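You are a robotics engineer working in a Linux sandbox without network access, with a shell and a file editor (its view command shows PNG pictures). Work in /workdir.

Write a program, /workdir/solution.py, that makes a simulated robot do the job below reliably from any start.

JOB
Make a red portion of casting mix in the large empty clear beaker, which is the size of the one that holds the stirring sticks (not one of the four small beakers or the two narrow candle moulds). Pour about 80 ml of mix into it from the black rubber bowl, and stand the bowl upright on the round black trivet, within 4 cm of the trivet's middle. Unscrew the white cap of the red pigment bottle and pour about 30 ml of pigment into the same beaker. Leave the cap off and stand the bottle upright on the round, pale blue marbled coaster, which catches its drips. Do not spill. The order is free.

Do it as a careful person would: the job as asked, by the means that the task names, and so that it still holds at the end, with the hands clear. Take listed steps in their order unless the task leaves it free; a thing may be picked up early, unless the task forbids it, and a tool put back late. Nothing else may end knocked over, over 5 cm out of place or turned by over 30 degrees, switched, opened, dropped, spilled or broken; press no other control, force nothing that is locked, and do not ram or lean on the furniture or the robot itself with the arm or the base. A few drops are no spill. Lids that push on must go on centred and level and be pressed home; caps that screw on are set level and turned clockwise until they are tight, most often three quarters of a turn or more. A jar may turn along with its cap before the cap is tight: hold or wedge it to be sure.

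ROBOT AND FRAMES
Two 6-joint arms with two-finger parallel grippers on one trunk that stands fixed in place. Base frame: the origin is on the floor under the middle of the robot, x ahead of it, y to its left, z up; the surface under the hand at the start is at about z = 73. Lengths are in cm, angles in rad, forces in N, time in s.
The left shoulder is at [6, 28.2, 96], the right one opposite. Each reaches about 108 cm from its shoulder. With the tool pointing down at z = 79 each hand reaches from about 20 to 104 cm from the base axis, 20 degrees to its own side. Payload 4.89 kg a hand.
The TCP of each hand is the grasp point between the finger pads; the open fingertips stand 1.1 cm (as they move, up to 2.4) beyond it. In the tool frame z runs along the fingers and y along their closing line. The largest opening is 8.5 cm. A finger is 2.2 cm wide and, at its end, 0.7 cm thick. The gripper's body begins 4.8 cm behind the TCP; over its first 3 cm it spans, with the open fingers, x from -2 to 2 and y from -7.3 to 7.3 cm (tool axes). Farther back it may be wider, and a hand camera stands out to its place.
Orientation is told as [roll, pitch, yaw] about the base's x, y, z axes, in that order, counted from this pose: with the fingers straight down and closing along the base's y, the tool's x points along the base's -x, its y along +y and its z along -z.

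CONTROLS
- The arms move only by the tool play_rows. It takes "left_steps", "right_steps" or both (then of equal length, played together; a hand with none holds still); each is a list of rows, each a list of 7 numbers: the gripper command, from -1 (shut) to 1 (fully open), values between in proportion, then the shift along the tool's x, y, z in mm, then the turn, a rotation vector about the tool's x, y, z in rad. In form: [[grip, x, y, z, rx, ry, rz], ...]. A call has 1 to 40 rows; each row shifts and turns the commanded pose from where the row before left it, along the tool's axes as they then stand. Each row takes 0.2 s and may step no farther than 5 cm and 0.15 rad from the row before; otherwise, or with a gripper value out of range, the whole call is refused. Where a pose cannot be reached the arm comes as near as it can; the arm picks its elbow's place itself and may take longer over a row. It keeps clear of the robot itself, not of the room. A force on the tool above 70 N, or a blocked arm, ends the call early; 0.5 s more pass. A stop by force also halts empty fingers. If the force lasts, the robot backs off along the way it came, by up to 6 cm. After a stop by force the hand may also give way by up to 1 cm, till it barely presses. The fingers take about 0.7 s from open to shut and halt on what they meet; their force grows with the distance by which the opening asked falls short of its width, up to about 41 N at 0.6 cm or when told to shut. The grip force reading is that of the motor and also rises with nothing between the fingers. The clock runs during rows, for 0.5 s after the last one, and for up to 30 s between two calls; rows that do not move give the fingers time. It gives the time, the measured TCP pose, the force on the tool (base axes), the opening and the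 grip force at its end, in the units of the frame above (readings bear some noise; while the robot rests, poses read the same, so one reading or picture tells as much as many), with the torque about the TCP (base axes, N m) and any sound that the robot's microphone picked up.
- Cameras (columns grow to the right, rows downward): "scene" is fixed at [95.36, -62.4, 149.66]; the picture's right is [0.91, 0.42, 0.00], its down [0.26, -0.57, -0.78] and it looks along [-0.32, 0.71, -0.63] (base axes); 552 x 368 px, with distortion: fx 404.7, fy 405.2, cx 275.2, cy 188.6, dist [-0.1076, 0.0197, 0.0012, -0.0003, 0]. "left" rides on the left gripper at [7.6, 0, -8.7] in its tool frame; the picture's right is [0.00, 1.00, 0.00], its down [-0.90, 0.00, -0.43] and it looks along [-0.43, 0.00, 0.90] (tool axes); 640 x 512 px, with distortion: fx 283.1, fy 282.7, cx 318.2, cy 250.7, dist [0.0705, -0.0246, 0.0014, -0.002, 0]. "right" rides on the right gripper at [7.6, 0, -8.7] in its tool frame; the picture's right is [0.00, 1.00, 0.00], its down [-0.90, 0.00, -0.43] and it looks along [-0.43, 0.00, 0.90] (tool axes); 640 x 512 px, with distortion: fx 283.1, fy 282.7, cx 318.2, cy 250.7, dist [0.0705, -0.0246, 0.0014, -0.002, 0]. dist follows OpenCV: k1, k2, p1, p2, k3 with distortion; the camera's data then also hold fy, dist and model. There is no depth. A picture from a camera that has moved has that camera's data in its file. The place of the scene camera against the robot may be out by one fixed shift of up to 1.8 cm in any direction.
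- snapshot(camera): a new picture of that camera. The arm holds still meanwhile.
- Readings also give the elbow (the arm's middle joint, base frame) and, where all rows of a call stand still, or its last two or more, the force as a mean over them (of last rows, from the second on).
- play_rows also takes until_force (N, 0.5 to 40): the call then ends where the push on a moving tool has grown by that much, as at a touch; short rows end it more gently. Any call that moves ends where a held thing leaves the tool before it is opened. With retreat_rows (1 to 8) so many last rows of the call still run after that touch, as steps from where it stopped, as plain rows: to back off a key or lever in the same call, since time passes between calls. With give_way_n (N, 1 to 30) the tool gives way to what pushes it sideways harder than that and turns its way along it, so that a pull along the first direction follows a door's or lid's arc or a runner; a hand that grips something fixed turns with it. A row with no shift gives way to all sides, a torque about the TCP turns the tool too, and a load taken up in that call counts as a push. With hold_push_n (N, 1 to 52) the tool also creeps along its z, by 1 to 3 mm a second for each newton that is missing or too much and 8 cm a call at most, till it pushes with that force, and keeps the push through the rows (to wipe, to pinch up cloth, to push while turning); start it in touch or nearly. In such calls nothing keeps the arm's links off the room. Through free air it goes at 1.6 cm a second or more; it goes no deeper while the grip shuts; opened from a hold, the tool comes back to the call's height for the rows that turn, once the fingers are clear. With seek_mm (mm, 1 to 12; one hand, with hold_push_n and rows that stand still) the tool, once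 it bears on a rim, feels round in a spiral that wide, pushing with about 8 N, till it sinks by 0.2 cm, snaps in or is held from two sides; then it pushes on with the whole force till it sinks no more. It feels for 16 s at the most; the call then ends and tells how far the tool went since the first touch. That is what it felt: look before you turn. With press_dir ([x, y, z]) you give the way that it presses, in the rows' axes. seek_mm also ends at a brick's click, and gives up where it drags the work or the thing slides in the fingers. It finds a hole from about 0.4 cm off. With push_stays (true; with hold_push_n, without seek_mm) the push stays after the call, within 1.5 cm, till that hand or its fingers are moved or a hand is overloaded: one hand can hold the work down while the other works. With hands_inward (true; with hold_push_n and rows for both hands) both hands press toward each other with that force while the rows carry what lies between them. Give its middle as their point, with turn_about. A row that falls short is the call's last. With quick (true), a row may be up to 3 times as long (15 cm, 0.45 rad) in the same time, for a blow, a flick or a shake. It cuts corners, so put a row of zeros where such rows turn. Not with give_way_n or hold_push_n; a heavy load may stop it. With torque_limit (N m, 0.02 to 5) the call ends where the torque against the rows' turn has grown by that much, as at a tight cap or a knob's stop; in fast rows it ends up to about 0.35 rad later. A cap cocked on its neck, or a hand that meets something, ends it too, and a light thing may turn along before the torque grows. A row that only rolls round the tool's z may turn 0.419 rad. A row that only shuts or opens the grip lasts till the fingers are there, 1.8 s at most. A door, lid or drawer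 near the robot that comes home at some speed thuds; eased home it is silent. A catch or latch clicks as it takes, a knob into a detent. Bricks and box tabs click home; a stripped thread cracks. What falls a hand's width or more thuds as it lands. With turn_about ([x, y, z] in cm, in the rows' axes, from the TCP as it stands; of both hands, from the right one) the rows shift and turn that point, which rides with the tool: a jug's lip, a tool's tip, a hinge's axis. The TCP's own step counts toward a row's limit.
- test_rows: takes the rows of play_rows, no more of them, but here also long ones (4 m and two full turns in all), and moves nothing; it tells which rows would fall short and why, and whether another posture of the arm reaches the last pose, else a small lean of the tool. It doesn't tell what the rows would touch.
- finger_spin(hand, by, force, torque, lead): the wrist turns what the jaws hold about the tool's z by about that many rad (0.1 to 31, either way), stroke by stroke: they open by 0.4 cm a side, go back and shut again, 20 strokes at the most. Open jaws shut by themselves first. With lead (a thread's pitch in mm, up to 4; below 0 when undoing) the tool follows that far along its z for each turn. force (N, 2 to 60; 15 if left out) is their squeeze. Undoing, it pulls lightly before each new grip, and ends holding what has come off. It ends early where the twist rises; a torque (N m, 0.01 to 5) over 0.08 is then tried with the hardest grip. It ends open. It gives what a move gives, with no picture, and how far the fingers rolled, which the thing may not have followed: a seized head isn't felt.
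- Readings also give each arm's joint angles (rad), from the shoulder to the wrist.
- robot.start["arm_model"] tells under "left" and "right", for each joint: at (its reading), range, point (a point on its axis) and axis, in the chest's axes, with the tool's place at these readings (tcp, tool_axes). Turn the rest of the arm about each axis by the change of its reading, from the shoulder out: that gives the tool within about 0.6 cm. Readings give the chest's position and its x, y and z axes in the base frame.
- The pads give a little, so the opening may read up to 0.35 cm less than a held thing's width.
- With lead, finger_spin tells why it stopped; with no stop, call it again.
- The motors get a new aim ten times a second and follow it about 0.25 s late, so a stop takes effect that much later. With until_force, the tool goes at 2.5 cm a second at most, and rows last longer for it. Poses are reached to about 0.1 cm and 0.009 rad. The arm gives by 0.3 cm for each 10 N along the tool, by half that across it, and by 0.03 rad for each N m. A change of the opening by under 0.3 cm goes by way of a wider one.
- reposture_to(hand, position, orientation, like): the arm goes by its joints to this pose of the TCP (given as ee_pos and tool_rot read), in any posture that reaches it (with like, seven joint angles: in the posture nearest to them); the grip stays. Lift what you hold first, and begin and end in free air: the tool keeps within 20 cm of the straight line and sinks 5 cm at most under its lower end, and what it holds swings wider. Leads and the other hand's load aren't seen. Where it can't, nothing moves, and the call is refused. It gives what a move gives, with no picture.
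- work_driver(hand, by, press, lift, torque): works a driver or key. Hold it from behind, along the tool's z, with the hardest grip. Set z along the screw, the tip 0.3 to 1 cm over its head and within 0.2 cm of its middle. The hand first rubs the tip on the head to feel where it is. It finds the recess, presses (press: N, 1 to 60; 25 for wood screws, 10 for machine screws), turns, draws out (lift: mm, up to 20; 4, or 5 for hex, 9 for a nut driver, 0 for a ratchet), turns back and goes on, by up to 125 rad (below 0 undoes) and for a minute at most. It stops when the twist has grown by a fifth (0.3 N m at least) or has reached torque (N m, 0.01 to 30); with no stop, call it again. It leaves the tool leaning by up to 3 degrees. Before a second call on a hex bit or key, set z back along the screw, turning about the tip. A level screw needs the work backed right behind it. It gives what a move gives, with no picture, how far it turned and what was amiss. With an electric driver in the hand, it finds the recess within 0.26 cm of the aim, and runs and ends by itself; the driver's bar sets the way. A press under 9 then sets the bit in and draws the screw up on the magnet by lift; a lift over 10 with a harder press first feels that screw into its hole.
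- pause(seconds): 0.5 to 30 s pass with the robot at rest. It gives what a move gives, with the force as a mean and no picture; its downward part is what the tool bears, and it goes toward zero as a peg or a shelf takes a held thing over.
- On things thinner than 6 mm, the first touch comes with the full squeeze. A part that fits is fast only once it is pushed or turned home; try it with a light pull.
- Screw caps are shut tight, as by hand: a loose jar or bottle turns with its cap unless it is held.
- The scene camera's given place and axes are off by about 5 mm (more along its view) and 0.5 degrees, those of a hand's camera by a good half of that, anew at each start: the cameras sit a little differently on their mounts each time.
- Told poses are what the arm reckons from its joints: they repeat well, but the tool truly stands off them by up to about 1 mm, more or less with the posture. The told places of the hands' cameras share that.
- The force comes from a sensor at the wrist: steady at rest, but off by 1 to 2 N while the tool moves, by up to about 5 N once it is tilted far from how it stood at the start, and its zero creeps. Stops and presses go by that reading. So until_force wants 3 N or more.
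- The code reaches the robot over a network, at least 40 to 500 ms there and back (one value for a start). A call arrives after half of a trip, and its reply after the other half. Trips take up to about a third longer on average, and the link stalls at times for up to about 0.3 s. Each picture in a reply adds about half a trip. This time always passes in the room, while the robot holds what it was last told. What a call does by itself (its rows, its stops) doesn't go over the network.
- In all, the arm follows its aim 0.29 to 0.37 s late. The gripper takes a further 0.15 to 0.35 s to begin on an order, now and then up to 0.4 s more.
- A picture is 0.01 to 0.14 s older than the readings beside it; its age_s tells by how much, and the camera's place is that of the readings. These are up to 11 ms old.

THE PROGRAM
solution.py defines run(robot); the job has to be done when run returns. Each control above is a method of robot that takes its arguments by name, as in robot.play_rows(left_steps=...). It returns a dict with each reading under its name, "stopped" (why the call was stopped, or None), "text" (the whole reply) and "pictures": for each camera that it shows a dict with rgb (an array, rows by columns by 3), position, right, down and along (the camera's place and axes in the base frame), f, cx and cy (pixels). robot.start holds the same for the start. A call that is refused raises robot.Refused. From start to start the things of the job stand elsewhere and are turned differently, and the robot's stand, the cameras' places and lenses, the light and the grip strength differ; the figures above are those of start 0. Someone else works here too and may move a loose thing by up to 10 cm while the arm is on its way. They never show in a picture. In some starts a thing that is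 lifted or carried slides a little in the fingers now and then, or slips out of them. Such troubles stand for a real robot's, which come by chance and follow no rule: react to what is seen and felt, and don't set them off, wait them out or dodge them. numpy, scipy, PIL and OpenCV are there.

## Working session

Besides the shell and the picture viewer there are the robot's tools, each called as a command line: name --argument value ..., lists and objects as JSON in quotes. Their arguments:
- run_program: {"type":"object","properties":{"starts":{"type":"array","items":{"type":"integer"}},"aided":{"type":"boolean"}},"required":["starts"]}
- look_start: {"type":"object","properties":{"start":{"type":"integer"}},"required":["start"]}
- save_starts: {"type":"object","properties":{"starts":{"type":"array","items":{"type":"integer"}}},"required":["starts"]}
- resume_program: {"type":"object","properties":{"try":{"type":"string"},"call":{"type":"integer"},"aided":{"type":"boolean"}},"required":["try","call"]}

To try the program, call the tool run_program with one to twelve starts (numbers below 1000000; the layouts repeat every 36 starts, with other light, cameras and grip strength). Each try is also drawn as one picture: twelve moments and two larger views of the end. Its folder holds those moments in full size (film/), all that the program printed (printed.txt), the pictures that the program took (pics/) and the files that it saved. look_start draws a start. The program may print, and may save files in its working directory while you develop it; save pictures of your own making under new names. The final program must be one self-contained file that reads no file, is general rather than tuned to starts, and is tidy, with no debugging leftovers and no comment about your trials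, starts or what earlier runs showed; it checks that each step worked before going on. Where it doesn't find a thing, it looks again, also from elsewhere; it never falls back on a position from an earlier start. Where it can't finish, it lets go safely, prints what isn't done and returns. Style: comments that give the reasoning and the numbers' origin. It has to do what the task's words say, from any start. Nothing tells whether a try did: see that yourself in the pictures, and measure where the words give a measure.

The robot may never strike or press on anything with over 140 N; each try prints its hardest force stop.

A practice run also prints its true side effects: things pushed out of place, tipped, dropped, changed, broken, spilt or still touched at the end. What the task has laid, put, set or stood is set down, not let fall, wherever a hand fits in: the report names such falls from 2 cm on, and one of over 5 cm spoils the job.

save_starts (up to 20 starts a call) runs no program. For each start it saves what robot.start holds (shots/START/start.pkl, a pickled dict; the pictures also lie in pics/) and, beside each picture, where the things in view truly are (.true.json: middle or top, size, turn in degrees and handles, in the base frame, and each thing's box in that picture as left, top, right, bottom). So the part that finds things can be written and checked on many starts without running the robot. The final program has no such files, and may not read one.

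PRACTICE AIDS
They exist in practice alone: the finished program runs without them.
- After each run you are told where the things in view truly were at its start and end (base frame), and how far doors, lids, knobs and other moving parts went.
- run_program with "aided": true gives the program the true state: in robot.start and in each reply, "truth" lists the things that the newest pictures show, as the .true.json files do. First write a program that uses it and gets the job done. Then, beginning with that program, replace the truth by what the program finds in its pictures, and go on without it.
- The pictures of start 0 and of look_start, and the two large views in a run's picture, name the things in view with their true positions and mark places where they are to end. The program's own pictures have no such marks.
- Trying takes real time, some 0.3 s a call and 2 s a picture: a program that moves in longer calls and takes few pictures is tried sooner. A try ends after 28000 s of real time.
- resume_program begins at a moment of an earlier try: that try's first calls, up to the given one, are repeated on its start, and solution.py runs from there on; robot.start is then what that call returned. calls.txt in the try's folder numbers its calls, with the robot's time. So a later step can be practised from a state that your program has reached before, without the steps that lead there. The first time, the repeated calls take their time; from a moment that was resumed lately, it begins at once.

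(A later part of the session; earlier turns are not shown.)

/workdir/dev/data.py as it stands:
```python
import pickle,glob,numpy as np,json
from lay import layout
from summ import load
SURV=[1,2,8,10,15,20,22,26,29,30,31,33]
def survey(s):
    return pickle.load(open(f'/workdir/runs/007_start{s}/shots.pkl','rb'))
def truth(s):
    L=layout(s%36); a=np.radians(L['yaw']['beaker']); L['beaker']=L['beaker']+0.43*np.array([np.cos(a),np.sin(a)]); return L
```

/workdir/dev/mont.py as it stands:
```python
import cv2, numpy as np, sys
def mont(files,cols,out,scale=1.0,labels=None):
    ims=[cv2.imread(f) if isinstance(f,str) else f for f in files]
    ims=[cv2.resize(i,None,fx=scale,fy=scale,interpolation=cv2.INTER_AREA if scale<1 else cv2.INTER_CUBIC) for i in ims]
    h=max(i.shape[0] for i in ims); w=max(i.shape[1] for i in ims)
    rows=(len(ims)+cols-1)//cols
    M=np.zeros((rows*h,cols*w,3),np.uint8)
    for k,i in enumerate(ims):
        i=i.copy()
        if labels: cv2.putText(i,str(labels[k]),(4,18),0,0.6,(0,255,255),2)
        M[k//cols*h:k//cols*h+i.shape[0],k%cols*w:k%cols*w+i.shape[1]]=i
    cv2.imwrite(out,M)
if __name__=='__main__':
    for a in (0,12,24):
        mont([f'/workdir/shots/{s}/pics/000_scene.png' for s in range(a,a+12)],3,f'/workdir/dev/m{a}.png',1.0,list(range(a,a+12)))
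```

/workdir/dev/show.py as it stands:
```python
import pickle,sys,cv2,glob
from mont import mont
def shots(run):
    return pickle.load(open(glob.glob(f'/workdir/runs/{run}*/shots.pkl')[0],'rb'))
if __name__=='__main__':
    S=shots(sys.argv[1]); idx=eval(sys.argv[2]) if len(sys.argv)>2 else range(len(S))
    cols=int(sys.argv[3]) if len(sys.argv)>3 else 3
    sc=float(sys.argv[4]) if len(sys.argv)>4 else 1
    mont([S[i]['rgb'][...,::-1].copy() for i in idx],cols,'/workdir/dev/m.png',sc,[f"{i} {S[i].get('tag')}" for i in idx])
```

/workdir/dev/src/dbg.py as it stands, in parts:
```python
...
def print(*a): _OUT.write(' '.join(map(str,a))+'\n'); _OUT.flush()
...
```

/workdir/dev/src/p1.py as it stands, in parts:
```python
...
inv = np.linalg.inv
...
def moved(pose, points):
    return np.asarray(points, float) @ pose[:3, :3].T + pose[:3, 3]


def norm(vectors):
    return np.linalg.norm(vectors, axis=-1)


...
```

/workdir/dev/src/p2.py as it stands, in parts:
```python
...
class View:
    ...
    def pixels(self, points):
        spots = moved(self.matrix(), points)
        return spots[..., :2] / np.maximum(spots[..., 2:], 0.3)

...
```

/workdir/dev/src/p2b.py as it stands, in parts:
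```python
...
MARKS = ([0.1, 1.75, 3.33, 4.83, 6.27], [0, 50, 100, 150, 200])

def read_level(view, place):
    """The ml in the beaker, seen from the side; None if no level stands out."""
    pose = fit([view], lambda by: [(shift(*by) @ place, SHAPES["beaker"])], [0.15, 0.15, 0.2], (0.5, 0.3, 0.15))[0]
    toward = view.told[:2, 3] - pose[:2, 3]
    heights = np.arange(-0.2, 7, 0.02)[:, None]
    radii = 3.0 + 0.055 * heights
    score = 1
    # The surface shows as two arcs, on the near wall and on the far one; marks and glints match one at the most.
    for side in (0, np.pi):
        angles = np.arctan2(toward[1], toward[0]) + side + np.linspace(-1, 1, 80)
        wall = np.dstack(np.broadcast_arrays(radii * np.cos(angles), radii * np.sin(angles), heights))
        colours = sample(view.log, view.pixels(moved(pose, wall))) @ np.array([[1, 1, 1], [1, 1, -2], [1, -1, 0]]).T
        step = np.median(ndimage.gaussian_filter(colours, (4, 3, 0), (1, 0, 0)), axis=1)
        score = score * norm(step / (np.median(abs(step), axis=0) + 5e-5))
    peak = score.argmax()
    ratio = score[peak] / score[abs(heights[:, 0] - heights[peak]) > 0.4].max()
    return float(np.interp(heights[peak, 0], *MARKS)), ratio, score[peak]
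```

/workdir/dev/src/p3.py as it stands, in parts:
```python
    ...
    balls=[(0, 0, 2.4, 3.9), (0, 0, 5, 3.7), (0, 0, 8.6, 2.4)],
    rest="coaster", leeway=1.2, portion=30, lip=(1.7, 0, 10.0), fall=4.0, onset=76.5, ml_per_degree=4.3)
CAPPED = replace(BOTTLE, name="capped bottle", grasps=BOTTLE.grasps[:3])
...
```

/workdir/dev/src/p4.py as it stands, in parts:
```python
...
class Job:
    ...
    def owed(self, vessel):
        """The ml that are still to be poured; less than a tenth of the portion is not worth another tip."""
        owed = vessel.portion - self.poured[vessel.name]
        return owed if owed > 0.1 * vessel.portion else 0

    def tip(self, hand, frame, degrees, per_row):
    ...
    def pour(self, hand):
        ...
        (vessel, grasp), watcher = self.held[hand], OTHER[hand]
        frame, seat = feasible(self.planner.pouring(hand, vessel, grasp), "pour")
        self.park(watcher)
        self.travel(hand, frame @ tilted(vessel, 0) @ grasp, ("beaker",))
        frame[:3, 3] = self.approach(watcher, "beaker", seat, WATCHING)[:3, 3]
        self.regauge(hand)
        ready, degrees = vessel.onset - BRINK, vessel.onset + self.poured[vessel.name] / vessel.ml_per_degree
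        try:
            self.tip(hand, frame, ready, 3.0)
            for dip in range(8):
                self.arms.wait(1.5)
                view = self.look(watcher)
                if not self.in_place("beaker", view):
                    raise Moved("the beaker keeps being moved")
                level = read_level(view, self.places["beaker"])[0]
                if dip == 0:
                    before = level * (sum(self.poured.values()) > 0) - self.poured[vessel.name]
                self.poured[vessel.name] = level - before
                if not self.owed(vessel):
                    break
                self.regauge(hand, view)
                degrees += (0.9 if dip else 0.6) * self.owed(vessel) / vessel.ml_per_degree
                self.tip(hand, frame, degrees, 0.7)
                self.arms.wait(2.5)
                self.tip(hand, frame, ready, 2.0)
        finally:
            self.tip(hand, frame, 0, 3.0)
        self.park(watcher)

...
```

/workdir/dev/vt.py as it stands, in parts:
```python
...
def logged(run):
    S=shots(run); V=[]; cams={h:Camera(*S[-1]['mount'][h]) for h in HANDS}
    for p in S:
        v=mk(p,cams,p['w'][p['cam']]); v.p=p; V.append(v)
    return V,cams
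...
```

resume_program --try "009_start0" --call 117 --aided true

```text
start 0: the program ran to its end; ended at 378 s after 68 calls; force stops 0; side effects: red pigment is still touched; picture: runs/010_start0/film.png
truly, at the start (base frame, cm): rubber mixing bowl middle [82.2, -9.6, 80.3], turned -88.0 degrees; large beaker middle [46.7, 10.5, 77.9], turned -138.0 degrees; trivet top [45.7, -23.3, 74.4], turned 38.0 degrees; pigment bottle middle [77.0, 6.2, 78.0], turned -132.0 degrees; blue marbled coaster middle [94.3, 16.6, 73.5], turned 16.0 degrees; blue pigment cap middle [72.5, 31.5, 82.5], turned -95.0 degrees; yellow pigment cap middle [72.0, 21.5, 82.5], turned -80.0 degrees; pigment bottle middle [72.5, 31.5, 78.0], turned -95.0 degrees; trivet middle [45.7, -23.3, 73.7], turned 38.0 degrees; pigment bottle middle [72.0, 21.5, 78.0], turned -80.0 degrees; small beaker middle [70.0, 40.8, 76.7], turned -80.0 degrees; red pigment cap middle [77.0, 6.2, 82.5], turned -132.0 degrees; small beaker middle [79.9, 39.8, 76.7], turned -65.0 degrees; power button middle [71.8, -14.4, 74.8], slid to -0.0 (shut 0.0, open 0.1); tare button middle [73.4, -14.7, 75.1], slid to -0.0 (shut 0.0, open 0.1); small beaker middle [71.1, 48.8, 76.7], turned -105.0 degrees
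truly, at the end (base frame, cm): rubber mixing bowl middle [45.5, -23.4, 78.8], turned -119.0 degrees; large beaker middle [46.7, 10.5, 77.9], turned -138.0 degrees; pigment bottle middle [39.9, 8.7, 88.7], turned -8.0 degrees; blue marbled coaster middle [94.3, 16.6, 73.5], turned 16.0 degrees; red pigment cap middle [57.0, -9.0, 73.8], turned 87.0 degrees; timer button middle [71.5, -5.6, 74.8], slid to -0.0 (shut 0.0, open 0.1); unit button middle [73.1, -5.2, 75.1], slid to -0.0 (shut 0.0, open 0.1); yellow pigment cap middle [72.0, 21.5, 82.5], turned -80.0 degrees; pigment bottle middle [72.0, 21.5, 78.0], turned -80.0 degrees; power button middle [71.8, -14.4, 74.8], slid to -0.0 (shut 0.0, open 0.1); tare button middle [73.4, -14.7, 75.1], slid to -0.0 (shut 0.0, open 0.1); digital scale middle [79.5, -9.7, 74.3], turned -88.0 degrees; ribbed scale mat middle [82.3, -9.5, 75.8], turned -88.0 degrees; blue pigment cap middle [72.5, 31.5, 82.5], turned -95.0 degrees; trivet middle [45.7, -23.3, 73.7], turned 38.0 degrees; pigment bottle middle [72.5, 31.5, 78.0], turned -95.0 degrees
truly, parts that move: power button slides from 0 (shut) to 1 (open) mm: -0 at the start, -0 to -0 on the way, -0 at the end; tare button slides from 0 (shut) to 1 (open) mm: -0 at the start, -0 to -0 on the way, -0 at the end; timer button slides from 0 (shut) to 1 (open) mm: -0 at the start, -0 to -0 on the way, -0 at the end; unit button slides from 0 (shut) to 1 (open) mm: -0 at the start, -0 to -0 on the way, -0 at the end
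```

```bash
cd /workdir/dev; sed 's/read_level.*->//' ../runs/010_start0/log.txt | sed "s/{.*//" | tr '\n' ' ' | tr -s ' '; cat > t26.py <<'E'
from vt import *
def crop(v,k=2):
    c=v.pixels(moved(v.p['places']['beaker'],[[0,0,8]]))[0].astype(int)
    im=np.clip(v.rgb[...,::-1],0,255).astype(np.uint8)[c[1]-105:c[1]+115,c[0]-55:c[0]+55][::-1,::-1]
    return cv2.resize(im,None,fx=k,fy=k,interpolation=cv2.INTER_CUBIC)
if __name__=='__main__':
    V,cams=logged(sys.argv[1]); idx=eval(sys.argv[2])
    mont([crop(V[i],1.5) for i in idx],int(sys.argv[3]),'m.png',1,[str(i) for i in idx])
E
python3 t26.py 010_start0 "list(range(1,28,3))+list(range(2,28,3))+list(range(3,28,3))" 9
```

```text
246 (80.70 2.02 476.93) dip 76 258 (80.70 1.48 473.92) dip 78 270 (80.06 7.06 866.46) dip 80 284 (92.72 7.39 962.72) dip 81 297 (97.78 7.88 1103.59) dip 82 311 (102.33 6.96 1051.88) dip 83 325 (108.33 8.84 1426.82) dip 84 340 (112.33 11.04 944.42) dip 85 355 (117.00 10.76 1145.64) dip 87 371 (125.00 22.24 1289.87) 378 (125.00 20.89 1274.97) END 377.6 
```

View /workdir/dev/m.png

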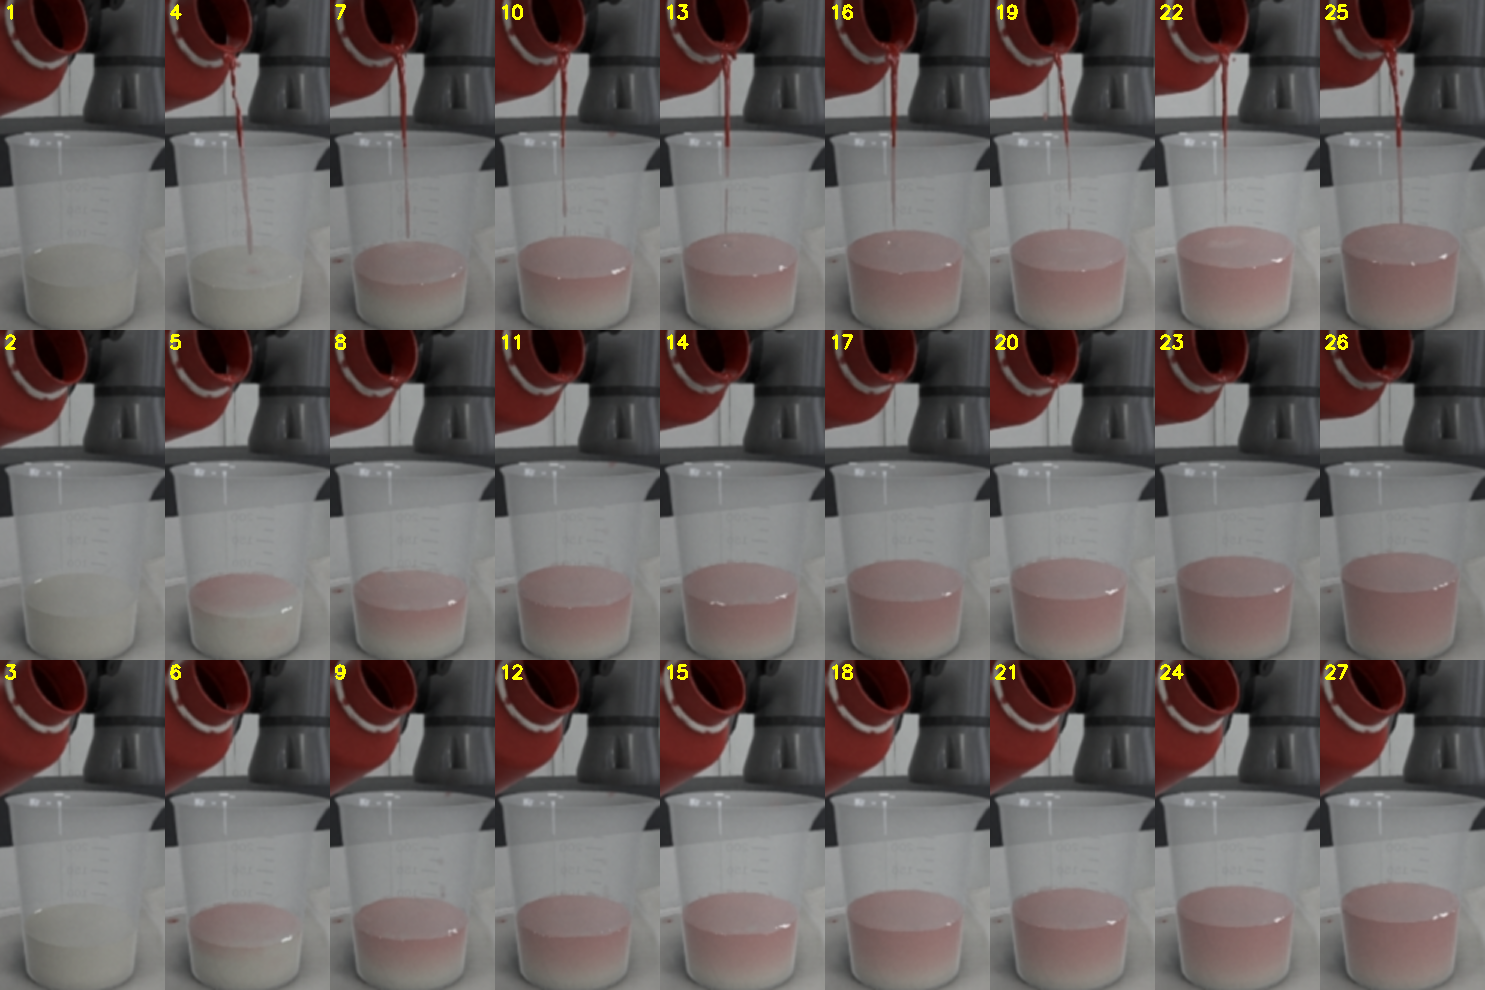

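```bash
cd /workdir/dev/src; cat > ../ed.py <<'E'
def sub(f,a,b):
    f='/workdir/dev/src/'+f; s=open(f).read(); assert s.count(a)==1,(f,a,s.count(a)); open(f,'w').write(s.replace(a,b))
def between(f,a,b,new):
    f='/workdir/dev/src/'+f; s=open(f).read(); assert s.count(a)==1,(f,a,s.count(a)); i=s.index(a); j=s.index(b,i) if b else len(s); open(f,'w').write(s[:i]+new+s[j:])
E
cd ..; python3 - <<'E'
from ed import *
sub('p3.py','onset=76.5, ml_per_degree=4.3','onset=77.3, ml_per_degree=4.8')
sub('p2b.py','def read_level(view, place):','def read_level(view, place, expected):')
between('p2b.py','    peak = score.argmax()',None,'''    levels = np.interp(heights[:, 0], *MARKS)
    # The beaker's bottom shows as two such arcs too.
    likely = score * (abs(levels - expected) < 30)
    peak = likely.argmax()
    return float(levels[peak]), score[peak] / likely[abs(levels - levels[peak]) > 12].max(), score[peak]
''')
sub('p4.py','read_level(view, self.places["beaker"])[0]','read_level(view, self.places["beaker"], sum(self.poured.values()) + (dip > 0) * aim)[0]')
sub('p4.py','''                degrees += (0.9 if dip else 0.6) * self.owed(vessel) / vessel.ml_per_degree
''','''                aim = (0.95 if dip else 0.6) * self.owed(vessel)
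                degrees += aim / vessel.ml_per_degree
''')
sub('p4.py','''        try:
            self.tip(hand, frame, ready, 3.0)''','''        aim = 0
        try:
            self.tip(hand, frame, ready, 3.0)''')
E
./build.sh
```

```text
(no output)
```

run_program --starts '[40,38]' --aided true

```text
start 40: the program ran to its end; ended at 424 s after 206 calls; force stops 0; side effects: none; picture: runs/011_start40/film.png
truly, at the start (base frame, cm): rubber mixing bowl middle [82.2, -4.6, 80.3], turned -88.0 degrees; large beaker middle [57.7, -2.6, 77.9], turned 74.0 degrees; trivet top [57.2, -33.0, 74.4], turned 37.0 degrees; pigment bottle middle [72.5, 9.6, 78.0], turned -43.0 degrees; blue marbled coaster middle [95.6, 29.6, 73.5], turned 97.0 degrees; blue pigment cap middle [72.5, 36.5, 82.5], turned -95.0 degrees; yellow pigment cap middle [72.0, 26.5, 82.5], turned -80.0 degrees; pigment bottle middle [72.5, 36.5, 78.0], turned -95.0 degrees; small beaker middle [70.0, 45.8, 76.7], turned -80.0 degrees; pigment bottle middle [72.0, 26.5, 78.0], turned -80.0 degrees; small beaker middle [79.9, 44.8, 76.7], turned -65.0 degrees; small beaker middle [71.1, 53.8, 76.7], turned -105.0 degrees; red pigment cap middle [72.5, 9.6, 82.5], turned -43.0 degrees; small beaker middle [80.5, 53.3, 76.7], turned -90.0 degrees; stirring stick middle [71.9, -37.5, 80.4], turned -111.0 degrees; stirring stick middle [72.8, -36.2, 80.4], turned -143.0 degrees
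truly, at the end (base frame, cm): rubber mixing bowl middle [57.0, -33.0, 78.8], turned -108.0 degrees; large beaker middle [57.7, -2.6, 77.9], turned 74.0 degrees; trivet top [57.2, -33.0, 74.4], turned 37.0 degrees; pigment bottle middle [95.8, 29.4, 79.0], turned -61.0 degrees; blue marbled coaster middle [95.6, 29.6, 73.5], turned 97.0 degrees; blue pigment cap middle [72.5, 36.5, 82.5], turned -95.0 degrees; stirring stick middle [71.8, -38.9, 80.4], turned -81.0 degrees; stirring stick middle [72.4, -40.3, 80.4], turned -50.0 degrees; trivet middle [57.2, -33.0, 73.7], turned 37.0 degrees; pillar candle mould middle [70.0, -49.0, 78.0], turned -90.0 degrees; stirring stick middle [71.9, -37.5, 80.4], turned -111.0 degrees; small beaker middle [70.0, 45.8, 76.7], turned -80.0 degrees; stirring stick middle [73.5, -41.1, 80.4], turned -21.0 degrees; small beaker middle [71.1, 53.8, 76.7], turned -105.0 degrees; stirring stick middle [72.8, -36.2, 80.4], turned -143.0 degrees; stirring stick middle [74.9, -41.2, 80.4], turned 8.0 degrees
truly, parts that move: power button slides from 0 (shut) to 1 (open) mm: -0 at the start, -0 to -0 on the way, -0 at the end; tare button slides from 0 (shut) to 1 (open) mm: -0 at the start, -0 to -0 on the way, -0 at the end; timer button slides from 0 (shut) to 1 (open) mm: -0 at the start, -0 to -0 on the way, -0 at the end; unit button slides from 0 (shut) to 1 (open) mm: -0 at the start, -0 to -0 on the way, -0 at the end; pail handle turns from 122 (shut) to 0 (open) degrees: 122 at the start, 122 to 122 on the way, 122 at the end

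start 38: the program ran to its end; ended at 527 s after 208 calls; force stops 0; side effects: none; picture: runs/011_start38/film.png
truly, at the start (base frame, cm): rubber mixing bowl middle [67.2, -4.6, 80.3], turned -88.0 degrees; large beaker middle [28.9, 2.8, 77.9], turned -58.0 degrees; trivet top [33.9, -16.1, 74.4], turned -7.0 degrees; pigment bottle middle [49.3, -7.1, 78.0], turned 6.0 degrees; blue marbled coaster middle [87.9, 15.1, 73.5], turned -138.0 degrees; yellow pigment cap middle [57.0, 26.5, 82.5], turned -80.0 degrees; blue pigment cap middle [57.5, 36.5, 82.5], turned -95.0 degrees; pigment bottle middle [57.0, 26.5, 78.0], turned -80.0 degrees; pigment bottle middle [57.5, 36.5, 78.0], turned -95.0 degrees; red pigment cap middle [49.3, -7.1, 82.5], turned 6.0 degrees; stirring stick middle [57.8, -36.2, 80.4], turned -143.0 degrees; stirring stick middle [59.1, -35.7, 80.4], turned -174.0 degrees; stirring stick middle [60.5, -36.0, 80.4], turned 158.0 degrees; stirring stick middle [56.9, -37.5, 80.4], turned -111.0 degrees; stirring stick middle [61.7, -36.8, 80.4], turned 128.0 degrees; stirring stick middle [56.8, -38.9, 80.4], turned -81.0 degrees
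truly, at the end (base frame, cm): rubber mixing bowl middle [33.8, -15.9, 78.8], turned -98.0 degrees; large beaker middle [28.9, 2.8, 77.9], turned -58.0 degrees; pigment bottle middle [87.9, 15.0, 79.0], turned 155.0 degrees; blue marbled coaster middle [87.9, 15.1, 73.5], turned -138.0 degrees; blue pigment cap middle [57.5, 36.5, 82.5], turned -95.0 degrees; stirring stick middle [57.4, -40.3, 80.4], turned -50.0 degrees; stirring stick middle [56.8, -38.9, 80.4], turned -81.0 degrees; stirring stick middle [58.5, -41.1, 80.4], turned -21.0 degrees; stirring stick middle [59.9, -41.2, 80.4], turned 8.0 degrees; stirring stick middle [56.9, -37.5, 80.4], turned -111.0 degrees; pillar candle mould middle [55.0, -49.0, 78.0], turned -90.0 degrees; stirring stick middle [61.2, -40.7, 80.4], turned 38.0 degrees; stirring stick middle [57.8, -36.2, 80.4], turned -143.0 degrees; small beaker middle [55.0, 45.8, 76.7], turned -80.0 degrees; small beaker middle [56.1, 53.8, 76.7], turned -105.0 degrees; stirring stick middle [62.1, -39.5, 80.4], turned 70.0 degrees
truly, parts that move: tare button slides from 0 (shut) to 1 (open) mm: -0 at the start, -0 to -0 on the way, -0 at the end; power button slides from 0 (shut) to 1 (open) mm: -0 at the start, -0 to -0 on the way, -0 at the end; pail handle turns from 122 (shut) to 0 (open) degrees: 122 at the start, 122 to 122 on the way, 122 at the end; unit button slides from 0 (shut) to 1 (open) mm: -0 at the start, -0 to -0 on the way, -0 at the end; timer button slides from 0 (shut) to 1 (open) mm: -0 at the start, -0 to -0 on the way, -0 at the end
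```

```bash
cd /workdir/runs; for d in 011*; do echo == $d; cut -c1-230 $d/log.txt | tr -s ' '; done
```

```text
== 011_start38
 stock [] bowl[67.27, -4.65, 75.9]0.60 beaker[29.06, 2.27, 73.0]0.54 trivet[33.89, -16.19, 73.0]0.85 coaster[87.97, 15.1, 73.0]0.74 capped bottle[49.27, -7.18, 73.0]0.63 13
36 > pick ( left bowl P[-6.25, 0.0, 7.75][-119.6, 119.6, -15.2])
50 confirm pic10 bowl 0.80 [ 0.1 -0.2]
53 confirm pic11 bowl 0.62 [-0.05 0.17]
64 regauge pic12 1v 0.70 [ 0.04 -0.1 0.17] [1. 0.5 0.6] 0.53
64 > pour ( left)
75 confirm pic13 beaker 0.65 [ 0.04 -0.26]
78 confirm pic14 beaker 0.55 [0.03 0.16]
78 regauge pic15 1v 0.60 [ 0. 0.04 -0.02] [ 0.3 0.6 -0. ] 0.53
86 confirm pic16 beaker 0.50 [-0.01 0.08]
86 read_level ( P[29.12, 2.25, 73.0][0.0, 0.0, 0.0] 0.00) -> (6.06 5.72 74.15)
86 regauge pic17 2v 0.80 [-0.03 -0.06 0.02] [-0. -0.4 -0.1] 0.53
 dip 48.4 {'bowl': 6.1, 'bottle': 0.0}
103 confirm pic18 beaker 0.62 [ 0.05 -0.25]
103 read_level ( P[29.17, 2.0, 73.0][0.0, 0.0, 0.0] 50.42) -> (51.58 7.36 207.15)
103 regauge pic19 2v 0.79 [ 0.03 0.01 -0.01] [-0.3 0.1 -0.1] 0.53
 dip 51.1 {'bowl': 51.6, 'bottle': 0.0}
120 confirm pic20 beaker 0.62 [-0.02 0.09]
120 read_level ( P[29.15, 2.09, 73.0][0.0, 0.0, 0.0] 78.58) -> (73.73 40.01 195.57)
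131 > put_on_rest ( left)
134 confirm pic21 trivet 0.73 [0.04 0.16]
138 confirm pic22 trivet 0.91 [-0.01 -0.04]
138 regauge pic23 1v 0.72 [ 0.05 0.06 -0.07] [-0.1 -0.2 -0.3] 0.53
 STOP stopped in row 15 (left hand): the force on the tool changed by as much as [('[37.03, -10.59, 82.23]', '[-0.1, -0.2, -2.6]', 0.53)]
 stock [] bowl[33.74, -16.0, 74.3]0.67 beaker[29.04, 2.37, 73.0]0.61 trivet[33.92, -16.07, 73.0]0.54 coaster[87.96, 15.1, 73.0]0.72 capped bottle[49.28, -7.17, 73.0]0.63 13
187 > uncap ()
187 > pick ( left capped bottle P[-0.4, 0.0, 6.2][0.0, 145.0, 0.0])
197 confirm pic34 capped bottle 0.77 [-0.03 -0.16]
200 confirm pic35 capped bottle 0.80 [0.07 0.03]
211 regauge pic36 1v 0.71 [ 0.04 -0.17 0.19] [0.4 1.3 0. ] 6.76
211 > put_at ( left P[44.0, 6.0, 73.0][0.0, 0.0, 0.0])
219 regauge pic37 1v 0.74 [ 0.02 0.03 -0.02] [-0.2 -0.4 -0.2] 6.76
 STOP stopped in row 16 (left hand): the force on the tool changed by as much as [('[43.96, 6.33, 79.25]', '[1.0, 1.4, -2.0]', 6.76)]
235 confirm pic38 capped bottle 0.77 [ 0.06 -0.05]
238 confirm pic39 capped bottle 0.67 [-0.02 0.1 ]
251 confirm pic40 capped bottle 0.73 [ 0.03 -0.23]
 STOP stopped in row 5 (right hand): the force on the tool changed by as much as [('[44.06, 5.82, 84.06]', '[-0.5, -0.2, -1.3]', 4.16)]
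 STOP stopped in row 5 (right hand): the force on the tool changed by as much as [('[44.04, 5.89, 84.15]', '[-1.3, 0.8, -2.3]', 4.12)]
 STOP stopped in row 5 (right hand): the force on the tool changed by as much as [('[44.08, 5.82, 84.22]', '[0.0, 0.1, -1.4]', 4.12)]
 STOP stopped in row 5 (right hand): the force on the tool changed by as much as [('[44.06, 5.78, 84.12]', '[0.0, 0.1, -1.3]', 4.16)]
334 > lay_cap ( right)
 STOP stopped in row 17 (right hand): the force on the tool changed by as much as [('[74.03, 14.04, 75.28]', '[0.5, 0.1, 1.1]', 4.12)]
 stock [] bowl[33.75, -15.99, 74.3]0.64 beaker[29.03, 2.35, 73.0]0.64 trivet[33.92, -16.07, 73.0]0.54 coaster[87.97, 15.11, 73.0]0.73 bottle[44.11, 5.71, 73.0]0.59 13
388 > pick ( left bottle P[-0.35, -0.2, 6.2][-37.7, 140.8, 11.9])
396 confirm pic51 bottle 0.73 [ 0.14 -0.14]
399 confirm pic52 bottle 0.64 [0.02 0.13]
411 regauge pic53 1v 0.76 [ 0. -0.1 0.21] [0.5 1.4 0.2] 6.55
411 > pour ( left)
423 confirm pic54 beaker 0.78 [ 0.32 -0.13]
426 confirm pic55 beaker 0.74 [0.04 0.02]
426 regauge pic56 1v 0.66 [-0.04 -0.04 0.01] [0. 0.1 0.1] 6.55
437 confirm pic57 beaker 0.74 [ 0.01 -0. ]
437 read_level ( P[29.4, 2.23, 73.0][0.0, 0.0, 0.0] 73.73) -> (74.37 66.60 379.43)
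437 regauge pic58 2v 0.68 [-0.01 0.03 -0.13] [-0.5 -0.3 -0.2] 6.55
 dip 81.0 {'bowl': 73.7, 'bottle': 0.0}
452 confirm pic59 beaker 0.73 [ 0.04 -0.01]
452 read_level ( P[29.43, 2.22, 73.0][0.0, 0.0, 0.0] 91.73) -> (106.33 242.88 1462.01)
467 > put_on_rest ( left)
473 confirm pic60 coaster 0.66 [0.03 0.08]
477 confirm pic61 coaster 0.73 [-0.01 0.01]
477 regauge pic62 1v 0.77 [ 0.06 -0.03 0.07] [ 0.3 -0.2 -0. ] 6.55
 STOP stopped in row 17 (left hand): the force on the tool changed by as much as [('[87.64, 15.05, 80.32]', '[0.3, 2.1, -1.1]', 6.55)]
 stock [] bowl[33.75, -15.98, 74.3]0.66 beaker[29.05, 2.35, 73.0]0.62 trivet[33.92, -16.07, 73.0]0.51 coaster[87.99, 15.2, 73.0]0.46 bottle[87.99, 15.06, 74.0]0.64 13
Done.
END 526.3
== 011_start40
 stock [] bowl[82.25, -4.6, 75.9]0.71 beaker[57.81, -2.16, 73.0]0.51 trivet[57.16, -32.96, 73.0]0.86 coaster[95.74, 29.68, 73.0]0.77 capped bottle[72.54, 9.62, 73.0]0.73 11
26 > pick ( left bowl P[-6.25, 0.0, 7.75][-119.6, 119.6, -15.2])
40 confirm pic10 bowl 0.78 [ 0.14 -0.35]
43 confirm pic11 bowl 0.58 [0.01 0.01]
52 regauge pic12 1v 0.70 [-0.03 0.09 0.27] [1.7 0.4 0.3] 0.41
52 > pour ( left)
61 confirm pic13 beaker 0.67 [-0.04 -0.07]
63 confirm pic14 beaker 0.68 [0.08 0.05]
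63 regauge pic15 1v 0.72 [-0.02 0.04 -0.05] [-0.1 0.3 0. ] 0.41
70 confirm pic16 beaker 0.66 [-0.03 -0.02]
70 read_level ( P[57.83, -2.2, 73.0][0.0, 0.0, 0.0] 0.00) -> (0.00 15.31 35.10)
70 regauge pic17 2v 0.64 [ 0.06 -0.19 0.11] [-0.4 -1.4 0.3] 0.41
 dip 48.8 {'bowl': 0.0, 'bottle': 0.0}
84 confirm pic18 beaker 0.50 [-0.04 -0.01]
84 read_level ( P[57.79, -2.2, 73.0][0.0, 0.0, 0.0] 48.00) -> (50.32 48.10 437.89)
84 regauge pic19 2v 0.63 [0.01 0.03 0.01] [-0.2 -0.1 -0.1] 0.41
 dip 51.6 {'bowl': 50.3, 'bottle': 0.0}
99 confirm pic20 beaker 0.50 [0.04 0.01]
99 read_level ( P[57.82, -2.19, 73.0][0.0, 0.0, 0.0] 78.52) -> (76.27 137.67 481.10)
107 > put_on_rest ( left)
111 confirm pic21 trivet 0.85 [0.05 0.02]
114 confirm pic22 trivet 0.92 [-0.01 -0.1 ]
114 regauge pic23 1v 0.74 [-0.04 0.1 0.05] [ 0.7 1.4 -0.1] 0.41
 STOP stopped in row 14 (left hand): the force on the tool changed by as much as [('[60.36, -27.67, 82.11]', '[1.3, -0.7, -1.9]', 0.41)]
 stock [] bowl[57.0, -32.94, 74.4]0.66 beaker[57.79, -2.13, 73.0]0.57 trivet[57.21, -33.04, 73.0]0.58 coaster[95.74, 29.67, 73.0]0.76 capped bottle[72.55, 9.63, 73.0]0.75 11
152 > uncap ()
161 confirm pic34 capped bottle 0.79 [-0.09 -0.06]
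164 confirm pic35 capped bottle 0.64 [-0.07 0.03]
176 confirm pic36 capped bottle 0.70 [ 0.11 -0.06]
 STOP stopped in row 5 (right hand): the force on the tool changed by as much as [('[72.46, 9.55, 84.12]', '[-1.5, 0.4, -0.6]', 4.16)]
 STOP stopped in row 5 (right hand): the force on the tool changed by as much as [('[72.48, 9.54, 84.13]', '[-0.3, 1.1, -0.9]', 4.13)]
 STOP stopped in row 5 (right hand): the force on the tool changed by as much as [('[72.45, 9.53, 84.21]', '[-0.5, 1.2, -1.3]', 4.13)]
 STOP stopped in row 5 (right hand): the force on the tool changed by as much as [('[72.48, 9.49, 84.16]', '[-0.7, 0.2, -1.5]', 4.16)]
248 > lay_cap ( right)
 STOP stopped in row 16 (right hand): the force on the tool changed by as much as [('[68.04, -20.02, 75.23]', '[-0.8, 0.7, 1.4]', 4.13)]
 stock [] bowl[56.98, -32.94, 74.4]0.67 beaker[57.79, -2.12, 73.0]0.56 trivet[57.21, -33.04, 73.0]0.58 coaster[95.74, 29.67, 73.0]0.76 bottle[72.59, 9.53, 73.0]0.62 12
288 > pick ( left bottle P[-0.4, 0.0, 5.0][0.0, 125.0, 0.0])
294 confirm pic47 bottle 0.62 [-0.02 -0.13]
296 confirm pic48 bottle 0.74 [-0.09 0.09]
306 regauge pic49 1v 0.66 [0.22 0.02 0.06] [-0.5 -4.6 0.8] 6.67
306 > pour ( left)
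314 confirm pic50 beaker 0.62 [ 0.02 -0.09]
317 confirm pic51 beaker 0.54 [0.08 0.06]
317 regauge pic52 1v 0.68 [ 0.04 0.03 -0.02] [ 0.3 2. -0.8] 6.67
326 confirm pic53 beaker 0.52 [0.02 0.01]
326 read_level ( P[57.91, -2.15, 73.0][0.0, 0.0, 0.0] 76.27) -> (75.63 439.90 994.82)
326 regauge pic54 2v 0.64 [-0.07 0.01 0.02] [ 0.4 2.3 -0.3] 6.67
 dip 81.0 {'bowl': 76.3, 'bottle': 0.0}
339 confirm pic55 beaker 0.53 [-0.08 -0.04]
339 read_level ( P[57.82, -2.19, 73.0][0.0, 0.0, 0.0] 94.27) -> (95.25 50.76 1536.48)
339 regauge pic56 2v 0.64 [-0.05 0.01 0.03] [ 0. -1. -0.2] 6.67
 dip 83.1 {'bowl': 76.3, 'bottle': 19.6}
353 confirm pic57 beaker 0.56 [-0.02 0. ]
353 read_level ( P[57.8, -2.18, 73.0][0.0, 0.0, 0.0] 105.75) -> (101.67 24.77 1254.91)
353 regauge pic58 2v 0.62 [ 0.03 0.01 -0.01] [ 0.2 0.3 -0. ] 6.67
 dip 83.9 {'bowl': 76.3, 'bottle': 26.0}
368 confirm pic59 beaker 0.57 [0.04 0.01]
368 read_level ( P[57.84, -2.17, 73.0][0.0, 0.0, 0.0] 106.07) -> (105.00 19.09 1239.69)
378 > put_on_rest ( left)
384 confirm pic60 coaster 0.78 [-0.1 -0.17]
387 confirm pic61 coaster 0.74 [-0. -0.02]
387 regauge pic62 1v 0.57 [ 0.04 -0.05 -0.02] [-0.3 -1.8 0.6] 6.67
 STOP stopped in row 15 (left hand): the force on the tool changed by as much as [('[95.54, 30.02, 79.11]', '[2.1, 0.0, 0.2]', 6.67)]
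 stock [] bowl[57.01, -32.94, 74.4]0.66 beaker[57.8, -2.14, 73.0]0.53 trivet[57.21, -33.04, 73.0]0.56 coaster[95.64, 29.48, 73.0]0.54 bottle[95.87, 29.54, 73.95]0.67 12
Done.
END 424.5
```

```bash
cd /workdir/dev; cat > t27.py <<'E'
from vt import *
from t26 import crop
ims=[];lab=[]
for r in sys.argv[1:]:
    V,cams=logged(r); txt=r
    for i,v in enumerate(V):
        p=v.p
        for h,(n,g) in p['held'].items():
            if p['cam']!=h and 'pour' in p['tag'] and 'look_' not in p['tag']:
                ims.append(crop(v,1.6)); lab.append(r[9:]+':%d'%i)
            if p['truth'] and 'regauge' in p['tag'] and i+1<len(V) and h in V[i+1].p['held']:
                g=V[i+1].p['held'][h][1]; P=(p['TL'] if h=='left' else p['TR'])@inv(g)
                t=p['truth']; t=t['things'] if isinstance(t,dict) else t
                c=moved(P,[0,0,4.4 if n=='bowl' else 5.0])
                x=min([x for x in t if x['name'] in('rubber mixing bowl','pigment bottle')],key=lambda x:norm(c-x['centre']))
                txt+=' | %d %s %.1f/%s %s'%(i,n[:4],np.degrees(np.arccos(P[2,2])),x.get('tilt'),(c-x['centre']).round(1))
    print(txt)
mont(ims,min(11,len(ims)),'m.png',1,lab)
E
python3 t27.py 011_start38 011_start40; grep -E "^(18[0-9]|19[0-5]) " ../runs/011_start38/calls.txt | tr '\n' ';'
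```

```text
011_start38 | 12 bowl 1.3/0 [0.1 0.  0.1] | 15 bowl 0.6/1 [ 0.2 -0.1  0.1] | 17 bowl 35.9/35 [ 0.1 -0.1  0.2] | 19 bowl 36.0/35 [ 0.1 -0.1  0.1] | 36 capp 1.5/0 [ 0.1 -0.2  0.2] | 53 bott 1.6/1 [0.1 0.1 0.2] | 56 bott 0.5/2 [0.1 0.2 0.2] | 58 bott 69.4/71 [ 0.1 -0.   0.1]
011_start40 | 12 bowl 1.8/1 [ 0.1 -0.1  0.1] | 15 bowl 0.4/1 [ 0.2 -0.2  0.1] | 17 bowl 35.4/35 [ 0.1 -0.   0.2] | 19 bowl 35.9/35 [ 0.1 -0.1  0.2] | 49 bott 4.8/1 [ 0.1 -0.   0.2] | 52 bott 2.0/4 [ 0.  -0.   0.3] | 54 bott 66.5/67 [-0.  -0.1  0.1] | 56 bott 70.4/69 [-0.  -0.1  0.2] | 58 bott 68.9/68 [-0.1 -0.1  0.1]
180 466.6 s play_rows;181 472.6 s play_rows;182 473.1 s snapshot;183 476.8 s play_rows;184 477.3 s snapshot;185 477.9 s snapshot;186 482.6 s play_rows;187 486.9 s play_rows;188 488.6 s play_rows;189 491.5 s play_rows;190 494.2 s play_rows;191 498.6 s play_rows;192 500.1 s play_rows;193 503.2 s play_rows;194 503.6 s snapshot;195 504.4 s snapshot;
```

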